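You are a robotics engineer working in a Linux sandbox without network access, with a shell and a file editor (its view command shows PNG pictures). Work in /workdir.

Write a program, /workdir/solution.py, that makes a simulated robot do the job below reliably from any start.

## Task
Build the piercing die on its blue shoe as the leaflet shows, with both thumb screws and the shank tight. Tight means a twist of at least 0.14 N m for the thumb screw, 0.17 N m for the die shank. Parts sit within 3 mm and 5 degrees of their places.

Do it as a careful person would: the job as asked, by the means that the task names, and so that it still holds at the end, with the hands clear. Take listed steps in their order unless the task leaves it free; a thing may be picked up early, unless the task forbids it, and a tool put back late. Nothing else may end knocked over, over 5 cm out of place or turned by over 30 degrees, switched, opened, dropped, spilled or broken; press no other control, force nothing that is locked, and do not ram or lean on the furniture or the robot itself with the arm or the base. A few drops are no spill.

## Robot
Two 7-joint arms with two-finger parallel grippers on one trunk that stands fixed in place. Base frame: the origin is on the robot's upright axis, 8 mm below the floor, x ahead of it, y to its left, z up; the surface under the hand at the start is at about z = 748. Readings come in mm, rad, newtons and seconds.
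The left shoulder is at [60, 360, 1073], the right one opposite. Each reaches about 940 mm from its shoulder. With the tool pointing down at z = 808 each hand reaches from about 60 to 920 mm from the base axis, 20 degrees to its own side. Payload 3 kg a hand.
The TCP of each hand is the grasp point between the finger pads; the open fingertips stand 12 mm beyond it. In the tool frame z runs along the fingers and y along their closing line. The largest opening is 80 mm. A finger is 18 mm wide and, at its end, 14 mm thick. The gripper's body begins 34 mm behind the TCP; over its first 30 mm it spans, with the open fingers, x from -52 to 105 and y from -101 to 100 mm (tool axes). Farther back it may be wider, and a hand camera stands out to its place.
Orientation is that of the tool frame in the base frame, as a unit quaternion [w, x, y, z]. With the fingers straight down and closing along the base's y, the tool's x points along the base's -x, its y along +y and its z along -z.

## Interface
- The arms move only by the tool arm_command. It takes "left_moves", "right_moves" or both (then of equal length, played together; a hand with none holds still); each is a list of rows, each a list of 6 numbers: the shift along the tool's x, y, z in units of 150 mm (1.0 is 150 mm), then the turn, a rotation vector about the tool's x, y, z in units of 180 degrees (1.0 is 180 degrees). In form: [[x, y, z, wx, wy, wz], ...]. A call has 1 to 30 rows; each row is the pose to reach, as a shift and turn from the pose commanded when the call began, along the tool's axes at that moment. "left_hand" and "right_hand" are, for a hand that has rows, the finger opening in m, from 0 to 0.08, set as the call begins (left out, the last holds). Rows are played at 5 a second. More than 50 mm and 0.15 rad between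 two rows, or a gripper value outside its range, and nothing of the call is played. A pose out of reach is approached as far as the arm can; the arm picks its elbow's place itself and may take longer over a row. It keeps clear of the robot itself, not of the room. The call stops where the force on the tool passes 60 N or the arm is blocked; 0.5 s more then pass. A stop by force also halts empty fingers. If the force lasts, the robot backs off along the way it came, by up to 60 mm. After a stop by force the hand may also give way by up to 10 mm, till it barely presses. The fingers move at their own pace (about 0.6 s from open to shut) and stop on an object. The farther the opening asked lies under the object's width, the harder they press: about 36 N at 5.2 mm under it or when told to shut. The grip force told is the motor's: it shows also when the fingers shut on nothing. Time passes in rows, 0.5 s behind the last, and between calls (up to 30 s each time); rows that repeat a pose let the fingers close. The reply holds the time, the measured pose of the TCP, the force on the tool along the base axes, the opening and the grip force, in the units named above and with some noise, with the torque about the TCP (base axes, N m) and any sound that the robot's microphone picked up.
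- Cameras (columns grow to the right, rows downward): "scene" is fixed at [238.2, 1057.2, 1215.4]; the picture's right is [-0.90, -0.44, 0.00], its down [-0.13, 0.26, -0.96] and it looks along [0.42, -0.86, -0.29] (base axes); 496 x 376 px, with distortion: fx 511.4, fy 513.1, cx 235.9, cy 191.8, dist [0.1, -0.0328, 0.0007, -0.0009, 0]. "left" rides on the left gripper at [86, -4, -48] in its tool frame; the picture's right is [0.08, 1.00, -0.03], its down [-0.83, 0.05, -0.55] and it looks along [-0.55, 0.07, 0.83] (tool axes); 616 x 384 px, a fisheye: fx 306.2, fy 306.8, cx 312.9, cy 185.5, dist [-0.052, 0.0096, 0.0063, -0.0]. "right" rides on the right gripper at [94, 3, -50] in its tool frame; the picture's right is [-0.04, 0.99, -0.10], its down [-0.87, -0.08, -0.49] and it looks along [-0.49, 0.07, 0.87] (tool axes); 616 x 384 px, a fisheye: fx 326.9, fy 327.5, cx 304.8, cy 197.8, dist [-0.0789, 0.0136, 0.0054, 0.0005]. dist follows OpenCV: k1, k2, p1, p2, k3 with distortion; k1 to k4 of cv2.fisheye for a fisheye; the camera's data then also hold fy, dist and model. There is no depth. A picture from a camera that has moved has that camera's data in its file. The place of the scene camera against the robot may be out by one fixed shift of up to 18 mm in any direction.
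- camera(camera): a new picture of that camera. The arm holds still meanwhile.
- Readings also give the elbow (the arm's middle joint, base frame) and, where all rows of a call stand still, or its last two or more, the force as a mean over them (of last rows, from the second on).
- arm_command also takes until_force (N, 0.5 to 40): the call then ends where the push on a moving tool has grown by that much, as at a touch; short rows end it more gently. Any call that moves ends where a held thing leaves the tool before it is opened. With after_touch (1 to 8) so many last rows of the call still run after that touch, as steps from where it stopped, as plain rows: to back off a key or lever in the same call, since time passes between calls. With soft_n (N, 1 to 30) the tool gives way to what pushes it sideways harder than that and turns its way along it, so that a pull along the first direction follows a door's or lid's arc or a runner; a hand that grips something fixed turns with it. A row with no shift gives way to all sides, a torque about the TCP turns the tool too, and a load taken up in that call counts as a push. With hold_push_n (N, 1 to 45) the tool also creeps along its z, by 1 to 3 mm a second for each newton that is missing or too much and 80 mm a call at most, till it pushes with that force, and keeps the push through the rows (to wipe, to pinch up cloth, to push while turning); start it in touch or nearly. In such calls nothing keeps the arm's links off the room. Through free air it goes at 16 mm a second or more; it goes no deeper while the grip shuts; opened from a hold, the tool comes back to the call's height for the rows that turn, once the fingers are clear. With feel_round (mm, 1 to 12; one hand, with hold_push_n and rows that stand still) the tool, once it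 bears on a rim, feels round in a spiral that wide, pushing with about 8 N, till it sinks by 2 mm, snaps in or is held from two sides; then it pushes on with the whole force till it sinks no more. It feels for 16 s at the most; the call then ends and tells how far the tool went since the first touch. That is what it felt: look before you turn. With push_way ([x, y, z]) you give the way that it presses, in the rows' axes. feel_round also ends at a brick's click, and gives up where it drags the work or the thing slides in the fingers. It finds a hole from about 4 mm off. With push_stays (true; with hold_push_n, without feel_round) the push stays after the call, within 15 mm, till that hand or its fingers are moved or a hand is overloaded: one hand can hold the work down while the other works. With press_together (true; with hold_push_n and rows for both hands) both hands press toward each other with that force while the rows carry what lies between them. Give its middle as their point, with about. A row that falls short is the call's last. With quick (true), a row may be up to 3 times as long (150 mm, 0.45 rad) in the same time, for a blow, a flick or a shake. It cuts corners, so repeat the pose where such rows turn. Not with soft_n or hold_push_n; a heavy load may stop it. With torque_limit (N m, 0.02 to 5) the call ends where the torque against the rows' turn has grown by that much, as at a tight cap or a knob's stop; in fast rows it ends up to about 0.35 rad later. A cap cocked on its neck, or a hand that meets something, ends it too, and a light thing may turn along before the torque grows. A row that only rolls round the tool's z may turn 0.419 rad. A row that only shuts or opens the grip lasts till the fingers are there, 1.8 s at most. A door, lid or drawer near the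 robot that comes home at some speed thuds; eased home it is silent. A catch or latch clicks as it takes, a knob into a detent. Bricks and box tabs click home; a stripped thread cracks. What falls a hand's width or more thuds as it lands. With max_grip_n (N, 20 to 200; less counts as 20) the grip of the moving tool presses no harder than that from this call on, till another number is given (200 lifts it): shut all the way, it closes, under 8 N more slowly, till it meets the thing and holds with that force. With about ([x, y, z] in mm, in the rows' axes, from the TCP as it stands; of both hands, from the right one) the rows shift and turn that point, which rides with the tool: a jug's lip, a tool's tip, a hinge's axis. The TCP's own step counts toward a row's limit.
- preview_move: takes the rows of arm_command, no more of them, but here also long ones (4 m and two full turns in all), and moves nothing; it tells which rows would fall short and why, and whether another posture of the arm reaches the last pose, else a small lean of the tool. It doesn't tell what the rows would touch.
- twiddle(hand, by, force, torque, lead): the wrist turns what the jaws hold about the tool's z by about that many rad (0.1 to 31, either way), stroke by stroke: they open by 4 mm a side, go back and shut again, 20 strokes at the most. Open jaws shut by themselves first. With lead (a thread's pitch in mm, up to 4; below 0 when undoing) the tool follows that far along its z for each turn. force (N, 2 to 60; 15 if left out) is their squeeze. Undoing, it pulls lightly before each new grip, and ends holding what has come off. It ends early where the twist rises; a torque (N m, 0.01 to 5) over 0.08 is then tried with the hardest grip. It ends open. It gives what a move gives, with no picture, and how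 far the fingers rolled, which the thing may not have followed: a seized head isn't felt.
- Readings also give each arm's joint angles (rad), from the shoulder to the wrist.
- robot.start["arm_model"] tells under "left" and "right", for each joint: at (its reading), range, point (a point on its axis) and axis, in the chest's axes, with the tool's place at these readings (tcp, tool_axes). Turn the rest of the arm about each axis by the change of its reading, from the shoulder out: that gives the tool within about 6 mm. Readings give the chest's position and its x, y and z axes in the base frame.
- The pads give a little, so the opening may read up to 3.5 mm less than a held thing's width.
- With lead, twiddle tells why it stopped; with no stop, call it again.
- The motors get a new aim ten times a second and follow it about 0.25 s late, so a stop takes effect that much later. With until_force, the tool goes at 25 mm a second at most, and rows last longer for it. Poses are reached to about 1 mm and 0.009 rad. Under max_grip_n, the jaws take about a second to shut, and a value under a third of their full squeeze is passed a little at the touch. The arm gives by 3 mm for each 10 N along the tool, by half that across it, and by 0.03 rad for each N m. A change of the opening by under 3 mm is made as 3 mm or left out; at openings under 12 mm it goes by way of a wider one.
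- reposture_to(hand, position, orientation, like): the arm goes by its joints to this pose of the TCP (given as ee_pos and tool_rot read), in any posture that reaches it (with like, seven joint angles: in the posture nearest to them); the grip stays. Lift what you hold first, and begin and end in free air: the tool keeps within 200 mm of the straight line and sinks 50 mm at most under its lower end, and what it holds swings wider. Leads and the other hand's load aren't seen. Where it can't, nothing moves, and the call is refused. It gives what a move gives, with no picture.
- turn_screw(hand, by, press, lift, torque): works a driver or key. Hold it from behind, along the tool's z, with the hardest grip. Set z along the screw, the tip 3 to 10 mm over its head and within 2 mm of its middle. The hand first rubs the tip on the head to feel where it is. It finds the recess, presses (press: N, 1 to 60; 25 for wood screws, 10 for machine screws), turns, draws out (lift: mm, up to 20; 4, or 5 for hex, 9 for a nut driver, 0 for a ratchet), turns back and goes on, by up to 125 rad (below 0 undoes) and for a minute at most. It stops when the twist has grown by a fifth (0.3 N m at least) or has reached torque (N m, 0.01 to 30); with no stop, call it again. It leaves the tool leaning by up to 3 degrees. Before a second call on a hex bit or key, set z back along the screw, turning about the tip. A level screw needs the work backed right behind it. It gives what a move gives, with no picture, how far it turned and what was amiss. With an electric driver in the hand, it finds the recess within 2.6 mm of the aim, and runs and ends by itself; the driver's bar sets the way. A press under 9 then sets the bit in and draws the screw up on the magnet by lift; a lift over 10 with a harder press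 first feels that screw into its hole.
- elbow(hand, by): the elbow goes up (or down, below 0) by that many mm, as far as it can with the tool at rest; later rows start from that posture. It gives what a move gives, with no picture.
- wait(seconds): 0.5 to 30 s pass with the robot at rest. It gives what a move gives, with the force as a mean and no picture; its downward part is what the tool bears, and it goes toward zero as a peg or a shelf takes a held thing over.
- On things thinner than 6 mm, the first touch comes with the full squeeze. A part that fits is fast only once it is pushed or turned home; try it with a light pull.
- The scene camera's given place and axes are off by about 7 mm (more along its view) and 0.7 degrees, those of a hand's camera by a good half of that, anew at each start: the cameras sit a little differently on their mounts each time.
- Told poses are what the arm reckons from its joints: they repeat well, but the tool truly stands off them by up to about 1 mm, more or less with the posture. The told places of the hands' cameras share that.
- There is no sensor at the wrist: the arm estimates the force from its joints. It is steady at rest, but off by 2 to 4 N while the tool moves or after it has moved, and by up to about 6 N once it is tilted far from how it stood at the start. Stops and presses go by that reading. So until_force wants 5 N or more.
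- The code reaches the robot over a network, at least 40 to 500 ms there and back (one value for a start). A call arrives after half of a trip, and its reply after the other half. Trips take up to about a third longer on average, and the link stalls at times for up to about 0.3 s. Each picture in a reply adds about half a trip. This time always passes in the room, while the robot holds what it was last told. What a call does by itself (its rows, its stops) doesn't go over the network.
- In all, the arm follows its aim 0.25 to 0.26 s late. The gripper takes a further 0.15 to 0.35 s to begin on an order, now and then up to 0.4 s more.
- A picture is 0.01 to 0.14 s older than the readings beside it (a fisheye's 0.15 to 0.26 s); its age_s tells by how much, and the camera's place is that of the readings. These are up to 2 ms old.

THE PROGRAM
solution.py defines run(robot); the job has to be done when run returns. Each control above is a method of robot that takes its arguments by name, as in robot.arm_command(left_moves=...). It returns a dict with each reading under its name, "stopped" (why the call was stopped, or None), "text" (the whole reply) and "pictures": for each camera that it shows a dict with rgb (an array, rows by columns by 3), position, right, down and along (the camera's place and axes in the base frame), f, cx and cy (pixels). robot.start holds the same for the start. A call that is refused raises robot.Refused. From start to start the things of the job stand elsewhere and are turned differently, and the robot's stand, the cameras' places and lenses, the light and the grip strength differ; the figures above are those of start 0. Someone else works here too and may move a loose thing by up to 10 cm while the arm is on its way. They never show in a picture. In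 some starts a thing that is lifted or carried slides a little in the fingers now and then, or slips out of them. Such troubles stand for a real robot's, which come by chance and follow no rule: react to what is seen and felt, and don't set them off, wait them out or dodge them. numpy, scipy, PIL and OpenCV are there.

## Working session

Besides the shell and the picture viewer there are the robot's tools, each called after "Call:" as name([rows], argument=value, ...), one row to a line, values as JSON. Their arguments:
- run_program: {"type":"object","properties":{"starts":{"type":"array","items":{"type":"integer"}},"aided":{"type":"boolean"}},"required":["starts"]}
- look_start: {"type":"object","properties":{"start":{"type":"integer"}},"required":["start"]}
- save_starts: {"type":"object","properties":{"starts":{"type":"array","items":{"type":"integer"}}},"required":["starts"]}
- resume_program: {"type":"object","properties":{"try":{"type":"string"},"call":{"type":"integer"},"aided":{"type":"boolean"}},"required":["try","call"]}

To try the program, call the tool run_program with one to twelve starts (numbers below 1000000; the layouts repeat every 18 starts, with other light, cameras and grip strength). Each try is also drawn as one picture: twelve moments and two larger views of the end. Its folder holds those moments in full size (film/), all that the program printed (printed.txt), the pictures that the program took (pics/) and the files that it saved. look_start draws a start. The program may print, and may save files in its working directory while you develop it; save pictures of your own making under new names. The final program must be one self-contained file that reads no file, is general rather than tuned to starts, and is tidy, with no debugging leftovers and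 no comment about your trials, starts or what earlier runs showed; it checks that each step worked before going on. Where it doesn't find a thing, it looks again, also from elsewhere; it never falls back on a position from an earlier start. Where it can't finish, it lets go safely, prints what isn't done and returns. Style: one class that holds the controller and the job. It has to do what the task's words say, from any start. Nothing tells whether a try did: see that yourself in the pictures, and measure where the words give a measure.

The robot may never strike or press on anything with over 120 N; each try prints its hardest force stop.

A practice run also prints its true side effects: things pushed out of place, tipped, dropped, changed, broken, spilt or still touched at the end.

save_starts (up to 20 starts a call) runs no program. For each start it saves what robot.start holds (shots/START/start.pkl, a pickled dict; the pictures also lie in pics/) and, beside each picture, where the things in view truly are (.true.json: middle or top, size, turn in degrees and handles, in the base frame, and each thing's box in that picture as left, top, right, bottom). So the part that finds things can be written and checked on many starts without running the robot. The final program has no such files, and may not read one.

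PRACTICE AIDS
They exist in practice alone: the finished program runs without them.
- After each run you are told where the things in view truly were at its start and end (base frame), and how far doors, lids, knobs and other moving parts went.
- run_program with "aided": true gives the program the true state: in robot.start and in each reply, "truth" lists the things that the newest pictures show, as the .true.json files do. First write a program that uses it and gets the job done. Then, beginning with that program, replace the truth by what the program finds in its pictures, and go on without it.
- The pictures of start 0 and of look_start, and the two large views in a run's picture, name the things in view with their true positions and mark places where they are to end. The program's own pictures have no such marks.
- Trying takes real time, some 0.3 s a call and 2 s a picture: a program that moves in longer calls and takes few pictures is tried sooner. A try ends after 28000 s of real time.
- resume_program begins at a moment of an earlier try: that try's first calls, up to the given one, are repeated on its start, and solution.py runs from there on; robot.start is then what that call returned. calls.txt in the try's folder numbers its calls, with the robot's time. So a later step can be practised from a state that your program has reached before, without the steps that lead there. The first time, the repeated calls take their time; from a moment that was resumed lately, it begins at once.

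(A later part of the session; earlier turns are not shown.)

```bash
cd /workdir; ls runs | tail -30; grep -E "OFFSET|DRAW|DISTURB" runs/029_*/log.txt | cut -c1-170 | head -120
```

```text
026_start264
026_start265
026_start270
027_start1008
027_start1009
027_start1010
027_start1011
027_start1012
027_start1013
027_start1014
027_start1015
027_start1016
028_start1011
028_start1017
028_start1018
028_start1019
028_start1020
028_start1021
028_start1022
028_start1023
028_start1024
029_start1016
029_start1022
029_start288
029_start292
029_start293
029_start295
029_start297
029_start299
029_start305
runs/029_start1022/log.txt:[999 t1911 r2527] OFFSET [-2.27  0.63  0.  ] true [-2.07  0.28] lo [760. -24.] yaws [81.0, 81.0, 80.0, 80.0, -139.0] z [833.0, 845.0, 861.0, 81
runs/029_start1022/log.txt:[999 t1911 r2527] DRAW right 0.453 [ 0.  0. -1.] [-0.   0.  -7.5]
runs/029_start1022/log.txt:[1015 t1934 r2558] OFFSET [-0.   -0.78  0.  ] true [ 0.13 -0.79] lo [760. -24.] yaws [81.0, 81.0, 80.0, 80.0, -139.0] z [833.0, 845.0, 861.0, 8
runs/029_start1022/log.txt:[1023 t1949 r2570] DISTURB [ 5.92 -0.95  0.  ]
runs/029_start1022/log.txt:[1023 t1949 r2570] DRAW right 0.450 [ 0.  0. -1.] [ 0.   0.  -7.5]
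runs/029_start1022/log.txt:[1040 t1972 r2615] OFFSET [-0.85  1.12  0.  ] true [-0.16  0.99] lo [760. -24.] yaws [81.0, 81.0, 81.0, 81.0, -138.0] z [833.0, 845.0, 861.0, 8
runs/029_start1022/log.txt:[1040 t1972 r2615] DRAW right 0.453 [ 0.  0. -1.] [ 0.   0.  -7.5]
runs/029_start1022/log.txt:[1055 t1992 r2638] OFFSET [-0.15  0.18  0.  ] true [-0.03  0.2 ] lo [760. -24.] yaws [81.0, 81.0, 81.0, 81.0, -138.0] z [833.0, 845.0, 861.0, 8
runs/029_start1022/log.txt:[1061 t1997 r2643] DISTURB [-0.95 -5.92  0.  ]
runs/029_start1022/log.txt:[1061 t1997 r2643] DRAW right 0.450 [ 0.  0. -1.] [ 0.   0.  -7.5]
runs/029_start1022/log.txt:[1079 t2021 r2688] OFFSET [ 2.6  -0.87  0.  ] true [ 2.39 -1.03] lo [760. -25.] yaws [81.0, 81.0, 81.0, 81.0, -138.0] z [833.0, 845.0, 861.0, 8
runs/029_start1022/log.txt:[1079 t2021 r2688] DRAW right 0.450 [ 0.  0. -1.] [ 0.   0.  -7.5]
runs/029_start1022/log.txt:[1097 t2045 r2725] OFFSET [-0.13 -0.11  0.  ] true [ 0.06 -0.39] lo [760. -25.] yaws [81.0, 81.0, 81.0, 81.0, -138.0] z [833.0, 845.0, 861.0, 8
runs/029_start1022/log.txt:[1103 t2050 r2731] DISTURB [-5.92  0.95  0.  ]
runs/029_start1022/log.txt:[1103 t2050 r2731] DRAW right 0.450 [ 0.  0. -1.] [-0.   0.  -7.5]
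runs/029_start1022/log.txt:[1121 t2074 r2780] OFFSET [ 0.06 -1.79  0.  ] true [ 0.32 -1.97] lo [760. -25.] yaws [81.0, 81.0, 81.0, 81.0, -139.0] z [833.0, 845.0, 861.0, 8
runs/029_start1022/log.txt:[1121 t2074 r2780] DRAW right 0.450 [ 0.  0. -1.] [ 0.  -0.  -7.5]
runs/029_start1022/log.txt:[1136 t2096 r2809] OFFSET [ 0.25 -0.35  0.  ] true [ 0.26 -0.36] lo [760. -25.] yaws [81.0, 81.0, 81.0, 81.0, -139.0] z [833.0, 845.0, 861.0, 8
runs/029_start1022/log.txt:[1142 t2101 r2815] DISTURB [2.45 2.65 0.  ]
runs/029_start1022/log.txt:[1142 t2101 r2815] DRAW right 0.450 [ 0.  0. -1.] [ 0.   0.  -7.5]
runs/029_start1022/log.txt:[1162 t2127 r2858] OFFSET [-2.63  1.08  0.  ] true [-2.96  0.74] lo [760. -25.] yaws [81.0, 81.0, 81.0, 81.0, -138.0] z [833.0, 845.0, 861.0, 8
runs/029_start1022/log.txt:[1162 t2127 r2858] DRAW right 0.455 [ 0.  0. -1.] [ 0.   0.  -7.5]
runs/029_start1022/log.txt:[1180 t2152 r2904] OFFSET [-0.11 -0.45  0.  ] true [-0.73 -0.52] lo [760. -25.] yaws [81.0, 81.0, 81.0, 81.0, -138.0] z [833.0, 845.0, 861.0, 8
runs/029_start288/log.txt:[1120 t2490 r2975] OFFSET [-0.98 -1.22  0.  ] true [-0.31 -0.95] lo [817.  -3.] yaws [108.0, 108.0, 107.0, 107.0] z [840.0, 852.0, 824.0, 824.0]
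runs/029_start288/log.txt:[1120 t2490 r2975] DRAW right 1.035 [ 0.2   0.32 -0.92] [-2.87  0.   -6.93]
runs/029_start288/log.txt:[1141 t2527 r3025] OFFSET [ 0.8  -0.47  0.  ] true [ 0.95 -0.31] lo [817.  -3.] yaws [108.0, 108.0, 107.0, 107.0] z [840.0, 852.0, 824.0, 824.0]
runs/029_start288/log.txt:[1149 t2544 r3037] DISTURB [5.71 1.85 0.  ]
runs/029_start288/log.txt:[1149 t2544 r3037] DRAW right 1.035 [ 0.2   0.32 -0.92] [-2.87  0.   -6.93]
runs/029_start288/log.txt:[1166 t2575 r3083] OFFSET [-0.33 -0.37  0.  ] true [ 0.24 -0.08] lo [817.  -3.] yaws [108.0, 108.0, 108.0, 108.0] z [840.0, 852.0, 824.0, 824.0]
runs/029_start288/log.txt:[1172 t2582 r3090] DISTURB [ 1.85 -5.71  0.  ]
runs/029_start288/log.txt:[1172 t2582 r3090] DRAW right 1.035 [ 0.2   0.32 -0.92] [-2.87  0.   -6.93]
runs/029_start288/log.txt:[1190 t2614 r3135] OFFSET [ 2.17 -0.13  0.  ] true [2.92 0.1 ] lo [817.  -3.] yaws [108.0, 108.0, 108.0, 108.0] z [840.0, 852.0, 824.0, 824.0]
runs/029_start288/log.txt:[1190 t2614 r3135] DRAW right 1.035 [ 0.2   0.32 -0.92] [-2.87  0.   -6.93]
runs/029_start288/log.txt:[1207 t2644 r3163] OFFSET [-0.42 -0.23  0.  ] true [ 0.4  -0.39] lo [817.  -3.] yaws [108.0, 108.0, 108.0, 108.0] z [840.0, 852.0, 824.0, 824.0]
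runs/029_start288/log.txt:[1213 t2651 r3170] DISTURB [-5.71 -1.85  0.  ]
runs/029_start288/log.txt:[1213 t2651 r3170] DRAW right 1.035 [ 0.2   0.32 -0.92] [-2.87  0.   -6.93]
runs/029_start288/log.txt:[1231 t2684 r3219] OFFSET [-0.57 -2.29  0.  ] true [ 0.1  -2.13] lo [817.  -3.] yaws [108.0, 108.0, 108.0, 108.0] z [840.0, 852.0, 824.0, 824.0]
runs/029_start288/log.txt:[1231 t2684 r3219] DRAW right 1.035 [ 0.2   0.32 -0.92] [-2.87 -0.   -6.93]
runs/029_start288/log.txt:[1251 t2718 r3263] OFFSET [-0.01 -0.07  0.  ] true [0.79 0.01] lo [817.  -3.] yaws [108.0, 108.0, 108.0, 108.0] z [840.0, 852.0, 824.0, 824.0]
runs/029_start288/log.txt:[1257 t2726 r3270] DISTURB [0.98 3.47 0.  ]
runs/029_start288/log.txt:[1257 t2726 r3270] DRAW right 1.035 [ 0.2   0.32 -0.92] [-2.87  0.   -6.93]
runs/029_start288/log.txt:[1275 t2758 r3314] OFFSET [-2.72  1.5   0.  ] true [-2.07  1.72] lo [817.  -3.] yaws [108.0, 108.0, 108.0, 108.0] z [840.0, 852.0, 824.0, 824.0]
runs/029_start288/log.txt:[1275 t2758 r3314] DRAW right 1.038 [ 0.2   0.32 -0.92] [-2.87  0.   -6.93]
runs/029_start288/log.txt:[1292 t2788 r3352] OFFSET [-0.53 -0.59  0.  ] true [-0.15 -0.48] lo [817.  -3.] yaws [108.0, 108.0, 108.0, 108.0] z [840.0, 852.0, 824.0, 824.0]
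runs/029_start292/log.txt:[1203 t2402 r3138] OFFSET [1.32 0.17 0.  ] true [1.38 0.32] lo [866.  24.] yaws [122.0, 122.0, 123.0, 123.0] z [838.0, 850.0, 822.0, 822.0]
runs/029_start292/log.txt:[1203 t2402 r3138] DRAW left 1.410 [ 0.48 -0.38 -0.79] [-5.48  0.   -7.14]
runs/029_start292/log.txt:[1219 t2428 r3165] OFFSET [ 0.63 -0.19  0.  ] true [ 0.43 -0.26] lo [866.  24.] yaws [122.0, 122.0, 123.0, 123.0] z [838.0, 850.0, 822.0, 822.0]
runs/029_start292/log.txt:[1227 t2443 r3176] DISTURB [5.1  3.16 0.  ]
runs/029_start292/log.txt:[1227 t2443 r3176] DRAW left 1.382 [ 0.44 -0.24 -0.87] [-3.75  0.   -6.5 ]
runs/029_start292/log.txt:[1245 t2472 r3221] OFFSET [0.1  1.62 0.  ] true [0.66 1.06] lo [866.  24.] yaws [122.0, 122.0, 122.0, 122.0] z [838.0, 850.0, 822.0, 822.0]
runs/029_start292/log.txt:[1245 t2472 r3221] DRAW left 1.410 [ 0.48 -0.38 -0.79] [-5.48  0.   -7.14]
runs/029_start292/log.txt:[1262 t2499 r3252] OFFSET [-0.09  0.02  0.  ] true [ 0.43 -0.26] lo [866.  24.] yaws [122.0, 122.0, 122.0, 122.0] z [838.0, 850.0, 822.0, 822.0]
runs/029_start292/log.txt:[1268 t2504 r3258] DISTURB [ 3.16 -5.1   0.  ]
runs/029_start292/log.txt:[1268 t2504 r3258] DRAW left 1.382 [ 0.44 -0.24 -0.87] [-3.75 -0.   -6.5 ]
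runs/029_start292/log.txt:[1286 t2534 r3304] OFFSET [2.56 0.4  0.  ] true [2.62 0.43] lo [867.5   21.75] yaws [122.0, 122.0, 122.0, 122.0] z [838.0, 850.0, 822.0, 822.0]
runs/029_start292/log.txt:[1286 t2534 r3305] DRAW left 1.412 [ 0.48 -0.38 -0.79] [-5.48  0.   -7.14]
runs/029_start292/log.txt:[1301 t2561 r3336] OFFSET [-0.58  0.5   0.  ] true [-0.08  0.34] lo [867.5   21.75] yaws [122.0, 122.0, 122.0, 122.0] z [838.0, 850.0, 822.0, 82
runs/029_start292/log.txt:[1307 t2567 r3341] DISTURB [-5.1  -3.16  0.  ]
runs/029_start292/log.txt:[1307 t2567 r3341] DRAW left 1.410 [ 0.48 -0.38 -0.79] [-5.48  0.   -7.14]
runs/029_start292/log.txt:[1325 t2596 r3385] OFFSET [-0.56 -2.59  0.  ] true [ 0.17 -3.05] lo [867.5   21.75] yaws [122.0, 122.0, 122.0, 122.0] z [838.0, 850.0, 822.0, 82
runs/029_start292/log.txt:[1325 t2596 r3385] DRAW left 1.406 [ 0.44 -0.24 -0.87] [-3.75  0.   -6.5 ]
runs/029_start292/log.txt:[1340 t2622 r3411] OFFSET [ 0.5  -0.51  0.  ] true [ 0.77 -0.18] lo [867.5   21.75] yaws [122.0, 122.0, 122.0, 122.0] z [838.0, 850.0, 822.0, 82
runs/029_start292/log.txt:[1346 t2628 r3417] DISTURB [0.12 3.6  0.  ]
runs/029_start292/log.txt:[1346 t2628 r3417] DRAW left 1.410 [ 0.48 -0.38 -0.79] [-5.48  0.   -7.14]
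runs/029_start292/log.txt:[1365 t2658 r3452] OFFSET [-2.47  2.42  0.  ] true [-2.15  2.22] lo [867.5   21.75] yaws [122.0, 122.0, 122.0, 122.0] z [838.0, 850.0, 822.0, 82
runs/029_start292/log.txt:[1365 t2658 r3452] DRAW left 1.410 [ 0.48 -0.38 -0.79] [-5.48  0.   -7.14]
runs/029_start292/log.txt:[1384 t2687 r3487] OFFSET [0.2  0.07 0.  ] true [0.9  0.03] lo [867.5   21.75] yaws [122.0, 122.0, 122.0, 122.0] z [838.0, 850.0, 822.0, 822.0]
runs/029_start293/log.txt:[1070 t2100 r2670] OFFSET [ 1.17 -0.61  0.  ] true [ 1.21 -0.32] lo [841.   -12.25] yaws [68.0, 68.0, 69.0, 69.0] z [833.0, 846.0, 818.0, 818.0]
runs/029_start293/log.txt:[1070 t2100 r2671] DRAW right 1.182 [ 0.34  0.18 -0.92] [-2.87 -0.   -6.93]
runs/029_start293/log.txt:[1086 t2125 r2699] OFFSET [ 0.75 -0.33  0.  ] true [1.02 0.14] lo [841.   -12.25] yaws [68.0, 68.0, 69.0, 69.0] z [833.0, 846.0, 818.0, 818.0]
runs/029_start293/log.txt:[1094 t2139 r2711] DISTURB [ 5.57 -2.24  0.  ]
runs/029_start293/log.txt:[1094 t2139 r2711] DRAW right 1.198 [ 0.34  0.18 -0.92] [-2.87 -0.   -6.93]
runs/029_start293/log.txt:[1112 t2168 r2756] OFFSET [-0.39  1.17  0.  ] true [0.14 1.67] lo [841.   -12.25] yaws [68.0, 68.0, 69.0, 69.0] z [833.0, 846.0, 818.0, 818.0]
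runs/029_start293/log.txt:[1118 t2173 r2762] DISTURB [-2.24 -5.57  0.  ]
runs/029_start293/log.txt:[1118 t2173 r2762] DRAW right 1.216 [ 0.33  0.37 -0.87] [-3.75  0.   -6.5 ]
runs/029_start293/log.txt:[1139 t2205 r2810] OFFSET [ 2.   -1.12  0.  ] true [ 2.18 -0.74] lo [841.   -12.25] yaws [68.0, 68.0, 69.0, 69.0] z [833.0, 846.0, 818.0, 818.0]
runs/029_start293/log.txt:[1139 t2205 r2810] DRAW right 1.142 [ 0.34  0.18 -0.92] [-2.87  0.   -6.93]
runs/029_start293/log.txt:[1157 t2232 r2845] OFFSET [0.13 0.16 0.  ] true [0.51 0.74] lo [841.   -12.25] yaws [68.0, 68.0, 69.0, 69.0] z [833.0, 846.0, 818.0, 818.0]
runs/029_start293/log.txt:[1163 t2238 r2851] DISTURB [-5.57  2.24  0.  ]
runs/029_start293/log.txt:[1163 t2238 r2851] DRAW right 1.216 [ 0.33  0.37 -0.87] [-3.75  0.   -6.5 ]
runs/029_start293/log.txt:[1181 t2265 r2892] OFFSET [ 0.95 -2.8   0.  ] true [ 1.02 -2.55] lo [841.   -12.25] yaws [68.0, 68.0, 68.0, 68.0] z [833.0, 846.0, 818.0, 818.0]
runs/029_start293/log.txt:[1181 t2265 r2892] DRAW right 1.128 [ 0.34  0.18 -0.92] [-2.87 -0.   -6.93]
runs/029_start293/log.txt:[1198 t2292 r2925] OFFSET [-0.   -1.37  0.  ] true [ 0.28 -0.7 ] lo [841.   -12.25] yaws [68.0, 68.0, 68.0, 68.0] z [833.0, 846.0, 818.0, 818.0]
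runs/029_start293/log.txt:[1204 t2297 r2931] DISTURB [2.97 2.04 0.  ]
runs/029_start293/log.txt:[1204 t2297 r2931] DRAW right 1.173 [ 0.34  0.18 -0.92] [-2.87  0.   -6.93]
runs/029_start293/log.txt:[1222 t2326 r2973] OFFSET [-2.43  1.53  0.  ] true [-2.09  1.85] lo [841.   -12.25] yaws [68.0, 68.0, 68.0, 68.0] z [833.0, 846.0, 818.0, 818.0]
runs/029_start293/log.txt:[1222 t2326 r2974] DRAW right 1.216 [ 0.33  0.37 -0.87] [-3.75  0.   -6.5 ]
runs/029_start293/log.txt:[1241 t2354 r3005] OFFSET [-0.69 -0.05  0.  ] true [-0.42  0.37] lo [841.   -12.25] yaws [68.0, 68.0, 68.0, 68.0] z [833.0, 846.0, 818.0, 818.0]
runs/029_start295/log.txt:[1058 t2039 r2575] OFFSET [-0.33 -0.66  0.  ] true [-0.18  0.18] lo [816.   -17.75] yaws [134.0, 134.0, 135.0, 134.0] z [823.0, 835.0, 808.0, 80
runs/029_start295/log.txt:[1066 t2056 r2588] DISTURB [4.28 4.21 0.  ]
runs/029_start295/log.txt:[1066 t2056 r2588] DRAW right 0.946 [ 0.24  0.11 -0.97] [-1.94  0.   -7.24]
runs/029_start295/log.txt:[1083 t2084 r2628] OFFSET [-0.38 -0.31  0.  ] true [0.18 0.18] lo [816.   -17.75] yaws [134.0, 134.0, 134.0, 134.0] z [823.0, 835.0, 808.0, 808.
runs/029_start295/log.txt:[1089 t2090 r2634] DISTURB [ 4.21 -4.28  0.  ]
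runs/029_start295/log.txt:[1089 t2090 r2634] DRAW right 0.946 [ 0.24  0.11 -0.97] [-1.94  0.   -7.24]
runs/029_start295/log.txt:[1107 t2118 r2674] OFFSET [2.41 0.11 0.  ] true [2.65 0.55] lo [818.   -19.25] yaws [134.0, 134.0, 134.0, 134.0] z [823.0, 835.0, 808.0, 808.0]
runs/029_start295/log.txt:[1107 t2118 r2674] DRAW right 1.022 [ 0.24  0.11 -0.97] [-1.94 -0.   -7.24]
runs/029_start295/log.txt:[1125 t2146 r2711] OFFSET [0.16 0.02 0.  ] true [1.06 0.36] lo [818.   -19.25] yaws [134.0, 134.0, 134.0, 134.0] z [823.0, 835.0, 808.0, 808.0]
runs/029_start295/log.txt:[1131 t2152 r2716] DISTURB [-4.28 -4.21  0.  ]
runs/029_start295/log.txt:[1131 t2152 r2717] DRAW right 0.988 [ 0.24  0.11 -0.97] [-1.94  0.   -7.24]
runs/029_start295/log.txt:[1149 t2181 r2759] OFFSET [-0.04 -1.85  0.  ] true [ 0.54 -1.59] lo [818.   -19.25] yaws [134.0, 134.0, 135.0, 134.0] z [823.0, 835.0, 808.0, 80
runs/029_start295/log.txt:[1149 t2181 r2760] DRAW right 0.946 [ 0.24  0.11 -0.97] [-1.94 -0.   -7.24]
runs/029_start295/log.txt:[1165 t2207 r2787] OFFSET [ 0.51 -0.59  0.  ] true [ 0.89 -0.17] lo [818.   -19.25] yaws [134.0, 134.0, 135.0, 134.0] z [823.0, 835.0, 808.0, 80
runs/029_start295/log.txt:[1171 t2213 r2792] DISTURB [-0.68  3.54  0.  ]
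runs/029_start295/log.txt:[1171 t2213 r2793] DRAW right 0.973 [ 0.24  0.11 -0.97] [-1.94  0.   -7.24]
runs/029_start295/log.txt:[1189 t2241 r2836] OFFSET [-2.53  1.42  0.  ] true [-1.78  1.75] lo [818.   -19.25] yaws [134.0, 134.0, 134.0, 134.0] z [823.0, 835.0, 808.0, 80
runs/029_start295/log.txt:[1189 t2241 r2836] DRAW right 1.002 [ 0.24  0.11 -0.97] [-1.94  0.   -7.24]
runs/029_start295/log.txt:[1209 t2271 r2874] OFFSET [0.16 0.61 0.  ] true [1.05 0.72] lo [818.   -19.25] yaws [134.0, 134.0, 134.0, 134.0] z [823.0, 835.0, 808.0, 808.0]
runs/029_start297/log.txt:[1051 t1978 r2441] OFFSET [ 0.7  -0.59  0.  ] true [ 0.8  -0.41] lo [782.5  19. ] yaws [83.0, 83.0, 81.0, 81.0] z [835.0, 847.0, 819.0, 819.0]
runs/029_start297/log.txt:[1059 t1994 r2453] DISTURB [ 5.96 -0.68  0.  ]
runs/029_start297/log.txt:[1059 t1994 r2453] DRAW left 0.748 [ 0.05 -0.12 -0.99] [-0.98  0.   -7.44]
runs/029_start297/log.txt:[1077 t2019 r2494] OFFSET [1.07 1.1  0.  ] true [0.82 1.6 ] lo [782.5  19. ] yaws [83.0, 83.0, 83.0, 82.0] z [835.0, 847.0, 819.0, 819.0]
runs/029_start297/log.txt:[1077 t2019 r2494] DRAW left 0.752 [ 0.07 -0.11 -0.99] [-0.98  0.   -7.44]
runs/029_start297/log.txt:[1093 t2043 r2521] OFFSET [0.57 0.01 0.  ] true [-0.06  0.5 ] lo [782.5  19. ] yaws [83.0, 83.0, 83.0, 82.0] z [835.0, 847.0, 819.0, 819.0]
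runs/029_start297/log.txt:[1099 t2049 r2527] DISTURB [-0.68 -5.96  0.  ]
runs/029_start297/log.txt:[1099 t2049 r2528] DRAW left 0.750 [ 0.07 -0.11 -0.99] [-0.98  0.   -7.44]
runs/029_start297/log.txt:[1117 t2075 r2568] OFFSET [ 2.94 -0.1   0.  ] true [2.68 0.81] lo [782.5  19. ] yaws [83.0, 83.0, 83.0, 82.0] z [835.0, 847.0, 819.0, 819.0]
runs/029_start297/log.txt:[1117 t2075 r2568] DRAW left 0.751 [ 0.07 -0.11 -0.99] [-0.98  0.   -7.44]
runs/029_start297/log.txt:[1137 t2102 r2605] OFFSET [ 0.47 -0.86  0.  ] true [ 0.06 -0.5 ] lo [782.5  19. ] yaws [83.0, 83.0, 83.0, 82.0] z [835.0, 847.0, 819.0, 819.0]
runs/029_start297/log.txt:[1143 t2108 r2611] DISTURB [-5.96  0.68  0.  ]
runs/029_start297/log.txt:[1143 t2108 r2611] DRAW left 0.745 [ 0.05 -0.12 -0.99] [-0.98  0.   -7.44]
```

```bash
cd /workdir; cat lgr; cat dev/debug.py; cat dev/t_job.py; cat dev/t_plumb.py; cat build.sh; grep -n "set down" runs/029_start1016/log.txt
```

```text
#!/bin/sh
# lgr run_start from to [exclude] : log lines between two call numbers
awk -v a=$2 -v b=$3 '{n=substr($1,2)+0; if(n>=a&&n<=b) print}' /workdir/runs/$1/log.txt | grep -v " cand \|stage\|UNREACH${4:+\\|$4}" | sed 's/ r[0-9]*\]/]/; s/  */ /g; s/np.float64//g; s/\([0-9]\.[0-9][0-9]\)[0-9]*/\1/g' | cut -c1-${W:-170}

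# ======== debug harness (not in the final file)
import pickle, time, traceback
np.set_printoptions(precision=2, suppress=True, linewidth=200)
_LOG = open('log.txt', 'w'); _T0 = time.time()
def _fmt(a):
    if isinstance(a, (float, np.floating)): return f'{a:.3f}'
    return str(a)
def _note(self, *a):
    print(f'[{self.robot.n} t{self.reading["time"]:.0f} r{time.time()-_T0:.0f}]', *map(_fmt, a), file=_LOG, flush=True)
DieBuilder.note = _note
class Spy:
    def __init__(s, robot):
        s.r = robot; s.start = robot.start; s.Refused = robot.Refused; s.n = 0; s.truth = robot.start.get('truth')
        s.f = open('trace.txt', 'w')
    def __getattr__(s, name):
        def call(**kw):
            r = getattr(s.r, name)(**kw); s.n += 1
            if 'truth' in r: s.truth = r['truth']
            if isinstance(s.truth, dict): s.truth = s.truth.get('things')
            h = kw.get('hand') or ('left' if 'left_moves' in kw else 'right')
            o = {k: (len(v) if k.endswith('moves') else v) for k, v in kw.items()}
            extra = [l for l in r['text'].split('\n') if l.split(':')[0] not in s.start and 'joints allow' not in l and 'mean force' not in l and 'so far' not in l]
            st = '' if name in ('camera', 'preview_move') else f"t{r['time']} {r[h+'_ee_pos']} F{r[h+'_contact_force']} M{r[h+'_moment']} gap {r[h+'_finger_gap']} {r[h+'_gripper_force']} q7 {r[h+'_joint angles'][6]}"
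            print(s.n, name, o, st, ' | '.join(e[:230] for e in extra), file=s.f, flush=True)
            return r
        return call
_picture = DieBuilder.picture
def _pic(self, hand):
    v = _picture(self, hand); v.n = self.robot.n
    import os; os.makedirs('v', exist_ok=True)
    state = {k: x for k, x in vars(self).items() if k not in ('robot', 'latest')}
    d = {k: x for k, x in vars(v).items() if k not in ('free', 'shades', 'colours')}
    d['rgb'] = cv2.imencode('.png', v.rgb)[1]
    pickle.dump((d, state, self.robot.truth), open(f'v/{v.n:04d}.pkl', 'wb'))
    return v
DieBuilder.picture = _pic

def _checkpoint(self, name):
    import os; os.makedirs('c', exist_ok=True)
    state = {k: x for k, x in vars(self).items() if k not in ('robot', 'latest')}
    pickle.dump((self.robot.n, state), open(f'c/{self.robot.n:04d}.pkl', 'wb'))
    self.note('CHECKPOINT', name)
DieBuilder.checkpoint = _checkpoint
def _restore(robot, blob):
    import base64, zlib
    n, state = pickle.loads(zlib.decompress(base64.b64decode(blob)))
    b = DieBuilder.__new__(DieBuilder); vars(b).update(state)
    b.robot = Spy(robot); b.robot.n = n; b.robot.start = state['reading']; b.latest = {}
    for h in HANDS: b.picture(h)
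    return b
RESUME = None
def _spy_on(self, hand, seat):
    self.picture(hand)
    return [(t['name'][:5], t['centre'][:2], round(t['foot_top_z'][1] - seat.part.pose[2, 3], 1), t['yaw']) for t in self.robot.truth or [] if (seat.kind in t['name'] and norm(np.array(t['centre'][:2]) - seat.part.pose[:2, 3]) < 15) or seat.base in t['name']]
DieBuilder.spy_on = _spy_on
def _true_top(self):
    T = self.robot.truth or []; c0 = self.shoe.pose[:3, 3]
    get = lambda *N: [t for t in T if t['name'] in N and norm((t['centre'] - c0)[:2]) < 150]
    lo = get('die shoe', 'die plate', 'stripper plate'); hi = get('punch plate', 'top plate', 'die shank')
    yaws = [t['yaw'] % 180 for t in get('die plate', 'stripper plate', 'punch plate', 'top plate')] + [t['yaw'] for t in get('die shank')]
    for k in ('thumb screw', 'dowel pin'):
        if len(get(k)) == 2: lo += get(k)
    if len(get('headed punch')) == 2: hi += get('headed punch')
    if lo: self.lo = np.mean([t['centre'] for t in lo], 0)
    if not hi or not hasattr(self, 'lo'): return None
    return f"true {((np.mean([t['centre'] for t in hi], 0) - self.lo) @ self.shoe.pose[:3, :3])[:2]} lo {self.lo[:2]} yaws {yaws} z {[t['centre'][2] for t in hi]}"
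DieBuilder.true_top = _true_top
def run(robot):
    b = DieBuilder(Spy(robot))
    try:
        b.run()
    except Exception:
        b.note(traceback.format_exc())
LAST = 99
def run(robot):
    b = DieBuilder(Spy(robot))
    try:
        b.run()
        seat = b.seats[-1]; hand = b.nearer_hand(seat.part.pose[:3, 3])
        for way in ((0, 6, 0), (6, 0, 0), (0, -6, 0), (-3, 2, 0)):
            offset = b.top_offset(hand, seat); way = b.shoe.pose[:3, :3] @ way
            b.note('DISTURB', way)
            pose = seat.part.pose; seat.part.pose = shifted(pose, way)
            b.draw_top(seat, offset - way); seat.part.pose = pose
            b.attempt(b.straighten, seat, tries=3)
        for hand in HANDS: b.park(hand)
    except Exception:
        b.note(traceback.format_exc())
LAST = 99
#!/bin/sh
# usage: build.sh test_file [run_dir call]
cd /workdir && cat dev/p[1-9]*.py dev/debug.py dev/$1 > solution.py
if [ -n "$2" ]; then python -c "
import base64,zlib,sys
print('RESUME =',base64.b64encode(zlib.compress(open('runs/$2/c/%04d.pkl'%$3,'rb').read())))" >> solution.py; fi
python -m py_compile solution.py && wc -l solution.py
128:[107 t205 r214] set down punch plate [ 590.   -177.09  754.15] [-0.5   0.23  1.8 ]
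194:[244 t417 r440] set down punch plate [ 590.   -180.46  754.15] [-0.3   0.06  1.9 ]
210:[267 t470 r506] set down screw [565.07 162.45 751.16] [1.2  0.86 0.38]
```

```bash
cd /workdir; awk '$1>=92 && $1<=122' runs/029_start1016/trace.txt | grep -v preview | cut -c1-330; echo; awk '$1>=232 && $1<=256' runs/029_start1016/trace.txt | grep -v preview | cut -c1-330
```

```text
92 arm_command {'left_moves': 20} t181.7 [603.7, -76.5, 853.2] F[0.8, 2.8, -3.4] M[-0.1, -0.03, 0.13] gap 80.1 0.0 q7 -0.723 
93 camera {'camera': 'left'}  taken
95 arm_command {'left_moves': 9} t184.9 [556.3, 5.1, 890.4] F[2.3, 0.8, -1.4] M[-0.34, 0.28, 0.09] gap 80.1 0.1 q7 -0.616 
96 camera {'camera': 'left'}  taken
98 arm_command {'left_moves': 11} t188.9 [622.8, -28.3, 794.1] F[1.6, 1.7, -0.3] M[-0.26, 0.07, -0.09] gap 80.1 0.0 q7 -0.606 
99 camera {'camera': 'left'}  taken
100 arm_command {'left_moves': 1, 'left_hand': 0.05387752572671492} t190.7 [622.8, -28.3, 794.2] F[1.5, 1.6, 0.0] M[-0.25, 0.07, -0.09] gap 53.9 0.1 q7 -0.606 
101 arm_command {'left_moves': 4, 'until_force': 10} t192.6 [623.4, -27.2, 770.4] F[2.2, 0.4, -0.6] M[-0.04, 0.08, 0.02] gap 53.9 0.0 q7 -0.6 
102 arm_command {'left_moves': 4, 'until_force': 10} t194.2 [623.0, -27.3, 755.6] F[3.1, 1.3, 0.0] M[-0.26, 0.17, 0.12] gap 53.9 0.0 q7 -0.597 
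103 arm_command {'left_moves': 1, 'left_hand': 0.0} t196.5 [623.9, -27.1, 756.9] F[3.7, -1.6, -1.5] M[-0.15, 0.07, 0.11] gap 43.8 66.2 q7 -0.6 stopped in row 1 (left hand): the force on the tool passed its limit at 60 N (the readings are from after the stop); the commanded pose is now the measured one
104 arm_command {'left_moves': 6} t198.5 [622.9, -26.9, 790.2] F[1.8, -0.2, -7.8] M[-0.05, 0.04, 0.0] gap 43.8 66.0 q7 -0.606 
106 arm_command {'left_moves': 14} t202.3 [589.2, -177.5, 777.6] F[2.1, 2.2, -8.8] M[-0.31, 0.15, 0.01] gap 43.8 65.4 q7 -0.574 
107 arm_command {'left_moves': 15, 'until_force': 7} t205.3 [589.5, -176.9, 755.8] F[0.8, 1.5, -8.3] M[-0.25, -0.01, -0.02] gap 43.8 65.8 q7 -0.585 stopped in row 11 (left hand): the force on the tool changed by as much as was asked; the commanded pose now lies on the row's line, as far along as the tool got
108 arm_command {'left_moves': 1, 'left_hand': 0.05187752572671492} t206.8 [589.6, -177.2, 755.6] F[1.0, 2.2, -3.0] M[-0.27, 0.21, -0.13] gap 51.7 0.0 q7 -0.588 
109 arm_command {'left_moves': 4} t208.3 [589.5, -177.1, 792.9] F[0.8, -0.1, -7.5] M[-0.08, -0.12, 0.05] gap 51.7 0.0 q7 -0.585 
110 arm_command {'left_moves': 1, 'left_hand': 0.08} t210.2 [589.4, -177.4, 790.8] F[1.2, 0.8, -8.3] M[-0.16, -0.14, 0.1] gap 79.9 0.0 q7 -0.583 
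112 arm_command {'left_moves': 16} t214.5 [789.8, 82.4, 849.9] F[1.7, 1.8, -7.4] M[-0.16, 0.01, 0.08] gap 79.9 0.0 q7 -0.408 
113 camera {'camera': 'left'}  taken
115 arm_command {'left_moves': 9} t217.8 [774.3, 10.5, 885.7] F[1.7, 0.3, -2.1] M[-0.11, 0.01, 0.02] gap 79.9 0.1 q7 0.326 
116 camera {'camera': 'left'}  taken
118 arm_command {'left_moves': 7} t221.1 [756.2, 81.2, 994.5] F[2.0, 0.4, -1.5] M[-0.18, 0.09, 0.05] gap 79.9 0.1 q7 0.258 
119 camera {'camera': 'left'}  taken
121 arm_command {'left_moves': 14} t225.3 [802.9, 153.0, 994.6] F[1.0, 1.7, -2.4] M[-0.29, 0.02, 0.06] gap 79.9 0.1 q7 -1.19 
122 camera {'camera': 'left'}  taken

232 arm_command {'left_moves': 15} t394.5 [686.4, -50.9, 891.7] F[0.7, 3.2, -1.4] M[-0.48, 0.01, -0.01] gap 79.9 0.2 q7 -1.318 
233 camera {'camera': 'left'}  taken
235 arm_command {'left_moves': 19} t400.2 [690.1, 4.6, 816.9] F[1.6, 0.7, -1.6] M[-0.19, 0.23, 0.08] gap 79.9 0.1 q7 -0.234 
236 camera {'camera': 'left'}  taken
237 arm_command {'left_moves': 1, 'left_hand': 0.05387752572671492} t402.0 [690.1, 4.6, 817.1] F[1.6, 0.8, -1.3] M[-0.2, 0.24, 0.07] gap 53.9 0.1 q7 -0.234 
238 arm_command {'left_moves': 4, 'until_force': 10} t403.8 [690.1, 3.6, 794.8] F[2.2, 1.3, -1.4] M[-0.35, 0.18, 0.17] gap 53.9 0.1 q7 -0.232 
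239 arm_command {'left_moves': 4, 'until_force': 10} t405.5 [690.1, 4.5, 779.4] F[1.3, 0.6, -1.3] M[-0.2, -0.05, 0.03] gap 53.9 0.1 q7 -0.232 
240 arm_command {'left_moves': 1, 'left_hand': 0.0} t407.3 [690.0, 4.5, 779.5] F[0.8, 0.2, -1.2] M[0.09, 0.12, 0.07] gap 43.6 65.7 q7 -0.232 
241 arm_command {'left_moves': 6} t409.2 [689.6, 4.1, 814.0] F[0.2, 1.5, -8.7] M[-0.3, -0.04, 0.0] gap 43.6 66.3 q7 -0.234 
243 arm_command {'left_moves': 17} t413.6 [590.2, -180.4, 778.7] F[1.4, 2.8, -6.2] M[-0.42, -0.09, 0.07] gap 43.8 65.9 q7 -0.658 
244 arm_command {'left_moves': 15, 'until_force': 7} t416.7 [589.7, -180.2, 755.5] F[1.9, 1.2, -8.0] M[-0.08, 0.21, 0.05] gap 43.8 66.0 q7 -0.658 stopped in row 12 (left hand): the force on the tool changed by as much as was asked; the commanded pose now lies on the row's line, as far along as the tool got
245 arm_command {'left_moves': 1, 'left_hand': 0.05187752572671492} t418.1 [590.7, -180.3, 755.4] F[2.6, -0.2, -1.7] M[-0.07, 0.0, 0.05] gap 51.7 0.8 q7 -0.656 
246 arm_command {'left_moves': 4} t419.6 [590.1, -179.8, 792.3] F[1.0, 1.5, -7.8] M[-0.34, 0.0, 0.02] gap 51.7 0.1 q7 -0.66 
247 arm_command {'left_moves': 1, 'left_hand': 0.08} t421.4 [590.3, -179.8, 790.3] F[0.6, 0.5, -7.3] M[-0.31, -0.04, -0.01] gap 79.6 0.1 q7 -0.661 
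249 arm_command {'left_moves': 27} t435.9 [409.6, 570.8, 1019.9] F[1.2, 0.3, -9.0] M[-0.23, -0.03, 0.04] gap 79.6 0.0 q7 -0.435 
251 arm_command {'right_moves': 28} t442.5 [597.7, 153.1, 826.7] F[-0.2, -0.8, -0.7] M[-0.03, 0.13, 0.04] gap 80.1 0.1 q7 -1.096 heard: thud, thud
252 arm_command {'right_moves': 15} t446.3 [602.3, 152.4, 827.3] F[0.6, 0.5, -1.0] M[-0.49, 0.01, 0.02] gap 80.1 0.1 q7 -1.093 
253 camera {'camera': 'right'}  taken
255 arm_command {'right_moves': 12} t450.1 [628.6, 145.3, 802.3] F[0.1, -0.7, -0.1] M[-0.16, 0.04, 0.06] gap 80.1 0.0 q7 -1.798 
256 camera {'camera': 'right'}  taken
```

```bash
cd /workdir; W=150 ./lgr 029_start1016 85 300 | head -90; sed -n 1,186p dev/p1_geometry.py
```

```text
[88 t156] felt level right -1.75 [ 0.44 0.37 -0.82] 740.08
[88 t156] calibrated right [ 0. -1.52 0.9 ] [-0.05 0.51 -0.08] [809.63 103.64 764.13] 0.99 740.19 [741.0, 741.0, 741.0, 741.0]
[88 t156] fixture leaflet 0.63 955.00 135.00 -96.00 740.19
[88 t156] fixture shoe 0.75 810.00 102.50 -123.00 740.19
[88 t156] fixture block 0.75 787.50 345.00 -84.00 740.19
[88 t156] pins [-0.82 -0.81 -0.09 -0. ]
[88 t156] found punch plate 0.89 [622.46 -27.56 754.47] 1.00 0 
[88 t156] found top plate 0.87 [ 873.58 -194.62 752.36] 1.00 0 
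[88 t156] found stripper 0.98 [ 601. -355.68 751.04] 1.00 0 
[88 t156] found die plate 0.98 [ 697.7 -207.98 756.09] 1.00 0 
[88 t156] found spring 0.74 [558.98 281.83 803.81] 1.00 0 
[88 t156] found spring 0.74 [ 823.6 -100.98 804.12] 1.00 0 
[88 t156] found screw 0.66 [602.83 253.1 751.48] 0.00 0 
[88 t156] found screw 0.59 [651.49 103.22 751.2 ] 0.00 0 
[88 t156] found stop pin 0.66 [594.84 130.11 778.51] 1.00 0 
[88 t156] found shank 0.61 [646.56 414.32 752.8 ] 0.00 0 
[88 t156] found button 0.73 [547.4 76.81 756.12] 1.00 0 
[88 t156] found button 0.70 [742.97 -89.55 756.37] 1.00 0 
[88 t156] CHECKPOINT survey
[88 t156] site shoe [-100. -90. 0.] [709.63 13.64 764.13]
[96 t185] found punch plate 0.87 [623.2 -27.47 755.2 ] 1.00 0 
[96 t185] confirm punch plate 0.91 [0.82 0.98] [623.15 -27.36 755.57] [-0.05 0.11 0.38]
[96 t185] plan punch plate left 0.56 [ 0. 0. -0.5] [ 0. 0. -1.] [ 0. 0. -1.]
[99 t189] confirm punch plate 0.93 [0.81 0.98 0.98] [623.25 -27.23 755.75] [0.1 0.13 0.18]
[103 t196] grip 43.80 43.87 [ 0.04 0. -0.15] [ 3.7 -1.6 -1.5]
[107 t205] set down punch plate [ 590. -177.09 754.15] [-0.5 0.23 1.8 ]
[116 t218] slab shoe 0.25 [813.7 102.67 764.26] [-1.93 -0.96 0.14] -32.18
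[116 t218] slab shoe 0.11 [865.01 184. 764.09] [-0.62 2.37 -0.04] -32.25
[116 t218] slab shoe 0.29 [812.22 103.33 764.39] [ 2.59 -0.3 0.27] -32.04
[122 t225] slab shoe 0.74 [810.9 103.48 764.49] [-0.73 -0.16 0.36] -32.30
[122 t225] located shoe [ 1.27 -0.16 0.36] 0.05
[122 t225] push rub (array([130.06, -37.59, -0. ]),)
[122 t225] rub left [814.29 97.61 785.87] [ 0.09 -0.15 -0.98] [-33.66 -29.86 0. ]
[127 t236] bear [-4.1 2.6 18.6] [815.6 97.8 792.7]
[128 t238] bear [-5.2 6. 28.8] [816.7 98.6 792.6]
[129 t239] bear [-4.3 6.6 31.3] [817.5 99.4 792.6]
[130 t241] bear [-6.3 8.2 34. ] [818.3 100. 792.6]
[131 t245] rubbed [ 7.3 9.4 29.8]
[139 t255] slab shoe 0.23 [834. 139.93 764.42] [-0.9 -1.54 0.29] -32.27
[139 t255] slab shoe 0.16 [797.05 80.54 764.31] [-1.85 -0.94 0.19] -31.83
[139 t255] slab shoe 0.82 [810.47 102.91 765.09] [-0.43 -0.57 0.61] -32.24
[139 t255] located shoe [-0.43 -0.57 0.61] 0.05
[139 t255] push shove (np.int64(0), array([129.31, -37.66, -0. ]))
[139 t255] push shove (np.int64(1), array([129.31, -37.66, -0. ]))
[139 t255] shove left 1 [129.31 -37.66 -0. ] [859.94 71.7 772.63] [ 0.32 -0.2 -0.92] [-0.78 0.49 -0.38]
[144 t268] shoved [13.6 -2.7 5.2]
[153 t280] slab shoe 0.14 [793.74 142.99 764.5 ] [-0.73 -1.92 0.38] -27.21
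[153 t280] slab shoe 0.16 [764.48 86.12 764.52] [ 0.01 -4.79 0.39] -27.18
[153 t280] slab shoe 0.09 [809.51 99.02 764.23] [-0.97 -3.89 -0.87] -31.92
[159 t287] slab shoe 0.81 [779.68 115.18 764.38] [-0.8 -1.73 0.26] -27.14
[159 t287] located shoe [-30.8 12.27 -0.71] 5.10
[159 t287] push shove (np.int64(0), array([122.32, -16. , -0. ]))
[159 t287] shove left 0 [122.32 -16. -0. ] [827.59 208.62 770.45] [ 0.06 0.12 -0.99] [0.45 0.88 0.13]
[164 t302] shoved [8.8 8.9 1.5]
[173 t313] slab shoe 0.20 [756.86 89.13 764.38] [-0.82 -2.04 0.25] -30.73
[173 t313] slab shoe 0.11 [788.71 142.12 764.28] [-0.97 0.95 0.16] -31.09
[173 t313] slab shoe 0.16 [774.87 118.06 764.28] [-4.8 2.88 -0.11] -29.01
[179 t320] slab shoe 0.15 [766.17 102.93 764.3 ] [-1.5 -2.24 0.17] -30.51
[179 t320] slab shoe 0.12 [797.16 153.89 764.26] [-0.52 -1.29 0.13] -31.69
[179 t320] slab shoe 0.17 [775.93 117.88 764.14] [-3.74 2.71 -0.24] -30.03
[179 t320] FAILURE the shoe is not found
[181 t323] MISSED punch plate
[219 t372] visit punch plate 0.00 [709.81 14.74 747.13]
[227 t385] found punch plate 0.79 [689.74 3.94 779.39] 1.00 24 
[227 t385] site shoe [-120. -80. 0.] [659.68 35.18 764.38]
[233 t394] found punch plate 0.92 [689.99 3.93 779.39] 1.00 24 
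[233 t394] confirm punch plate 0.97 [0.98 0.93] [689.96 4. 779.76] [-0.03 0.07 0.38]
[233 t394] plan punch plate left 0.57 [ 0. 0. -0.5] [ 0. 0. -1.] [ 0. 0. -1.]
[236 t400] confirm punch plate 0.97 [0.98 0.93 0.98] [690.04 4.15 779.95] [0.08 0.15 0.19]
[240 t407] grip 43.60 43.87 [-0.2 0. -0.55] [ 0.8 0.2 -1.2]
[244 t417] set down punch plate [ 590. -180.46 754.15] [-0.3 0.06 1.9 ]
[256 t450] found screw 0.59 [649.36 102.84 751.14] 0.00 0 
[256 t450] confirm screw 0.83 [0.78 0.87] [649.38 102.84 751.16] [ 0.02 -0. 0.02]
[256 t450] plan screw right 1.53 [-0. 24.93 3. ] [-0. -0. -1.] [-0. 0. -1.]
[259 t455] confirm screw 0.80 [0.77 0.84 0.76] [649.41 102.85 751.54] [0.04 0.01 0.38]
[263 t462] grip 49.30 49.86 [ 0.31 24.93 3.36] [-1.6 0.2 -0.8]
[267 t470] set down screw [565.07 162.45 751.16] [1.2 0.86 0.38]
[278 t488] slab shoe 0.98 [742.23 63.7 765.39] [ 0.55 -1.48 1.27] -30.78
[278 t488] located shoe [-37.45 -51.48 1.01] -3.64
[278 t488] push rub (array([ 66.76, -56.31, -0. ]),)
[278 t488] rub left [742.23 63.7 785.39] [ 0. 0. -1.] [-42.53 -14.7 0. ]
[283 t499] bear [-5.3 0.9 19.6] [743.8 63. 777.8]
[284 t501] bear [-11.4 5.8 30.9] [744. 62.5 777.8]
[285 t502] bear [-14.5 7. 36.9] [744. 62.5 777.8]
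[286 t504] bear [-14.2 7. 36.6] [744. 62.5 777.8]
[287 t508] rubbed [18.7 4.7 30.3]
[295 t517] slab shoe 1.00 [712.5 57.53 765.3 ] [ 0.27 -2.17 1.17] -31.46
[295 t517] located shoe [-29.73 -6.17 -0.09] -0.67
[295 t517] push rub (array([ 46.64, -33.38, -0. ]),)
[295 t517] rub left [712.5 57.53 785.3 ] [ 0. 0. -1.] [-41.44 -17.54 0. ]
"""Builds the piercing die D-33 with two arms, their hand cameras and their sense of force.

Lengths are in mm and angles in rad. A thing's frame lies in the middle of its upper face or
end, with z pointing out of it. The sizes below are nominal: one common scale is measured on
the shoe.
"""
from contextlib import suppress
from functools import cache, partial, reduce
from itertools import product
from types import SimpleNamespace as Record

import cv2
import numpy as np
from scipy.optimize import least_squares, linprog
from scipy.spatial.transform import Rotation

# ---------------------------------------------------------------------------- the parts

POST_SEATS = [(-60, 0), (60, 0)]
DOWEL_SEATS = [(-29, -16), (29, 16)]
SCREW_SEATS = [(-29, 16), (29, -16)]
PUNCH_SEATS = [(-9.5, 0), (9.5, 0)]
STOP_SEAT = (0, 39)
LABEL = np.array([(x, y, 0) for x in range(-26, 27, 2) for y in (-47, -42, -37)])     # at the shoe's front
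PIN_SLOTS = [(x, -30) for x in (-70.5, -23.5, 23.5, 70.5)]     # in the wooden block
SLOTS = {'dowel': PIN_SLOTS, 'punch': PIN_SLOTS, 'post': [(-60.5, 20), (-5.5, 20)]}
SLOT_DEPTH = 20


def bores(seats, diameter):
    return [(x, y, diameter / 2) for x, y in seats]


def slab(size, colour, holes):
    return Record(round=False, plain=False, size=np.array(size, float), length=size[2], colour=colour,
                  holes=np.array(holes, float))


def turned(*steps, bore=0., chamfer=0.8):
    """A round part: from its top down, the (length, diameter, colour) of each step."""
    ends = np.cumsum([0] + [step[0] for step in steps])
    return Record(round=True, length=ends[-1], radius=steps[0][1] / 2, bore=bore / 2, chamfer=chamfer,
                  colour=steps[0][2], plain=len(steps) == 1,
                  steps=[(-a, -b, s[1] / 2, s[2]) for a, b, s in zip(ends, ends[1:], steps)])


CORNER_HOLES = bores(DOWEL_SEATS, 8.4) + bores(SCREW_SEATS, 7)
SHAPES = {
    'shoe': slab((190, 100, 24), 'blue', bores(POST_SEATS, 16) + bores(SCREW_SEATS, 6.4)
                 + bores(DOWEL_SEATS + [STOP_SEAT], 8)),
    'block': slab((190, 200, 24), 'wood', bores([(-70.5, -75), (-23.5, -75), (59.5, 20)], 6.4)
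                  + bores([(23.5, -75)], 9)),
    'die plate': slab((80, 52, 16), 'grey', CORNER_HOLES + bores(PUNCH_SEATS, 15.3)),
    'stripper': slab((80, 52, 11), 'grey', CORNER_HOLES + bores(PUNCH_SEATS, 9)),
    'punch plate': slab((156, 44, 14), 'grey', bores(POST_SEATS, 16.6) + bores(PUNCH_SEATS, 11.4)),
    'top plate': slab((156, 44, 12), 'blue', bores(POST_SEATS, 16.6) + bores([(0, 0)], 7.2)),
    'dowel': turned((41, 8, 'steel')),
    'post': turned((118, 16, 'steel'), chamfer=1.2),
    'punch': turned((4, 11, 'black'), (34, 8, 'black'), (8, 6, 'black'), chamfer=0.3),
    'button': turned((16, 15, 'yellow'), bore=6),
    'stop pin': turned((16, 14, 'red'), (22, 8, 'steel')),
    'spring': turned((64, 27, 'yellow'), bore=19, chamfer=0.3),
    'screw': turned((12, 22, 'yellow'), (5, 10, 'yellow'), (33, 5.4, 'steel')),
    'shank': turned((20, 25, 'steel'), (6, 25, 'black'), (14, 25, 'steel'), (17, 5.4, 'steel'), chamfer=1.5),
}

# The leaflet's steps: the part, its seats and the slab that they are measured from; then, over
# that slab, the height of the seated part's top, the height at which its foot meets the guiding
# hole or pin, and how far short of its seat the fingers may have to let go of it.
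STEPS = [
    ('dowel', DOWEL_SEATS, 'shoe', 29, 0, 0),
    ('die plate', [(0, 0)], 'shoe', 16, 29, 0),
    ('button', PUNCH_SEATS, 'die plate', 0, 0, 9),
    ('stop pin', [STOP_SEAT], 'shoe', 26, 0, 0),
    ('stripper', [(0, 0)], 'die plate', 11, 13, 0),
    ('screw', SCREW_SEATS, 'stripper', 17, 0, 12),
    ('post', POST_SEATS, 'shoe', 98, 0, 0),
    ('spring', POST_SEATS, 'shoe', 64, 98, 8),
    ('punch plate', [(0, 0)], 'shoe', 78, 98, 0),
    ('punch', PUNCH_SEATS, 'punch plate', 0, 0, 12),
    ('top plate', [(0, 0)], 'punch plate', 12, 20, 2),
    ('shank', [(0, 0)], 'top plate', 40, 0, 5),
]
TIGHT = {'screw': 0.14, 'shank': 0.17}     # N m
THREAD_PITCH = 1.
SEARCH_ORDER = [('punch plate', 'top plate'), ('die plate', 'stripper'), ('spring',), ('post',), ('screw',),
                ('stop pin',), ('shank',), ('button',), ('punch',), ('dowel',)]
BENCH_LEVEL = 745.              # roughly
WORK_AREA = (400, -680), (1120, 680)
LEAFLET_HALF_WIDTH = 215
LEAFLET_SLOPE = 0.42            # how far the leaflet leans back for each mm of height

# ---------------------------------------------------------------------------- geometry

HANDS = ('left', 'right')
OTHER = {'left': 'right', 'right': 'left'}
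SIDE = {'left': 1, 'right': -1}
UP = np.array([0., 0., 1.])
DOWN = np.diag([-1., 1., -1.])  # the tool with its fingers straight down
FINGERTIP = 12.                 # how far the fingertips stand beyond the TCP


def rotation(vector):
    return Rotation.from_rotvec(vector).as_matrix()


def rotvec(matrix):
    return Rotation.from_matrix(matrix).as_rotvec()


def spin(angle):
    return rotation(np.multiply.outer(angle, UP))


def attitude(yaw, lean=0., roll=0.):
    """The tool facing yaw, with its fingers leaned that way (camera down) and rolled sideways."""
    return spin(yaw) @ rotation([0, -lean, 0]) @ rotation([roll, 0, 0]) @ DOWN


def wrap(angle):
    return (angle + np.pi) % (2 * np.pi) - np.pi


def norm(v):
    return np.linalg.norm(v, axis=-1)


def unit(v):
    return v / np.maximum(norm(v), 1e-9)[..., None]


def heading(v):
    return np.arctan2(v[..., 1], v[..., 0])


def ramp(x, low, high):
    return np.clip((x - low) / (high - low), 0, 1)


def frame(rot=np.eye(3), pos=(0, 0, 0)):
    """A pose, or a stack of poses, as 4 x 4 matrices."""
    pose = np.zeros(np.broadcast_shapes(np.shape(rot)[:-2], np.shape(pos)[:-1]) + (4, 4))
    pose[..., :3, :3], pose[..., :3, 3], pose[..., 3, 3] = rot, pos, 1
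    return pose


def shifted(pose, shift):
    return frame(pose[..., :3, :3], pose[..., :3, 3] + shift)


def placed(pose, points):
    return np.asarray(points, float) @ pose[:3, :3].T + pose[:3, 3]


def circle(radius, count, z=0.):
    a = np.arange(count) * 2 * np.pi / count
    return np.c_[radius * np.cos(a), radius * np.sin(a), np.full(count, z)]


def lattice(xs, ys, zs=(0.,)):
    return np.array(list(product(xs, ys, zs)), float).reshape(-1, 3)


def span(low, high, step):
    return np.linspace(low, high, int(np.ceil(abs(high - low) / step)) + 1)


def around(point, reach):
    return point[:2] - reach, point[:2] + reach


def rim(half_x, half_y, step, z=0.):
    return np.vstack([lattice(span(-half_x, half_x, step), (-half_y, half_y), [z]),
                      lattice((-half_x, half_x), span(-half_y, half_y, step)[1:-1], [z])])


def hand_boxes(gap):
    """The hand as boxes (x range, y range, z range) in the tool frame, pads first."""
    g = gap / 2
    finger = [((-9, 9), (g, g + 14), (-7, FINGERTIP)), ((-10, 10), (g + 8, g + 19), (-15, -7)),
              ((-11, 11), (g + 10, g + 26), (-34, -15))]
    boxes = [(x, sorted((s * y[0], s * y[1])), z) for x, y, z in finger for s in (1, -1)]
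    return boxes + [((-22, 22), (-102, 102), (-50, -34)), ((-32, 32), (-104, 104), (-110, -50)),
                    ((-53, -22), (-17, 17), (-82, -45)), ((32, 80), (-10, 10), (-100, -66)),
                    ((74, 112), (-20, 20), (-86, -46))]
```

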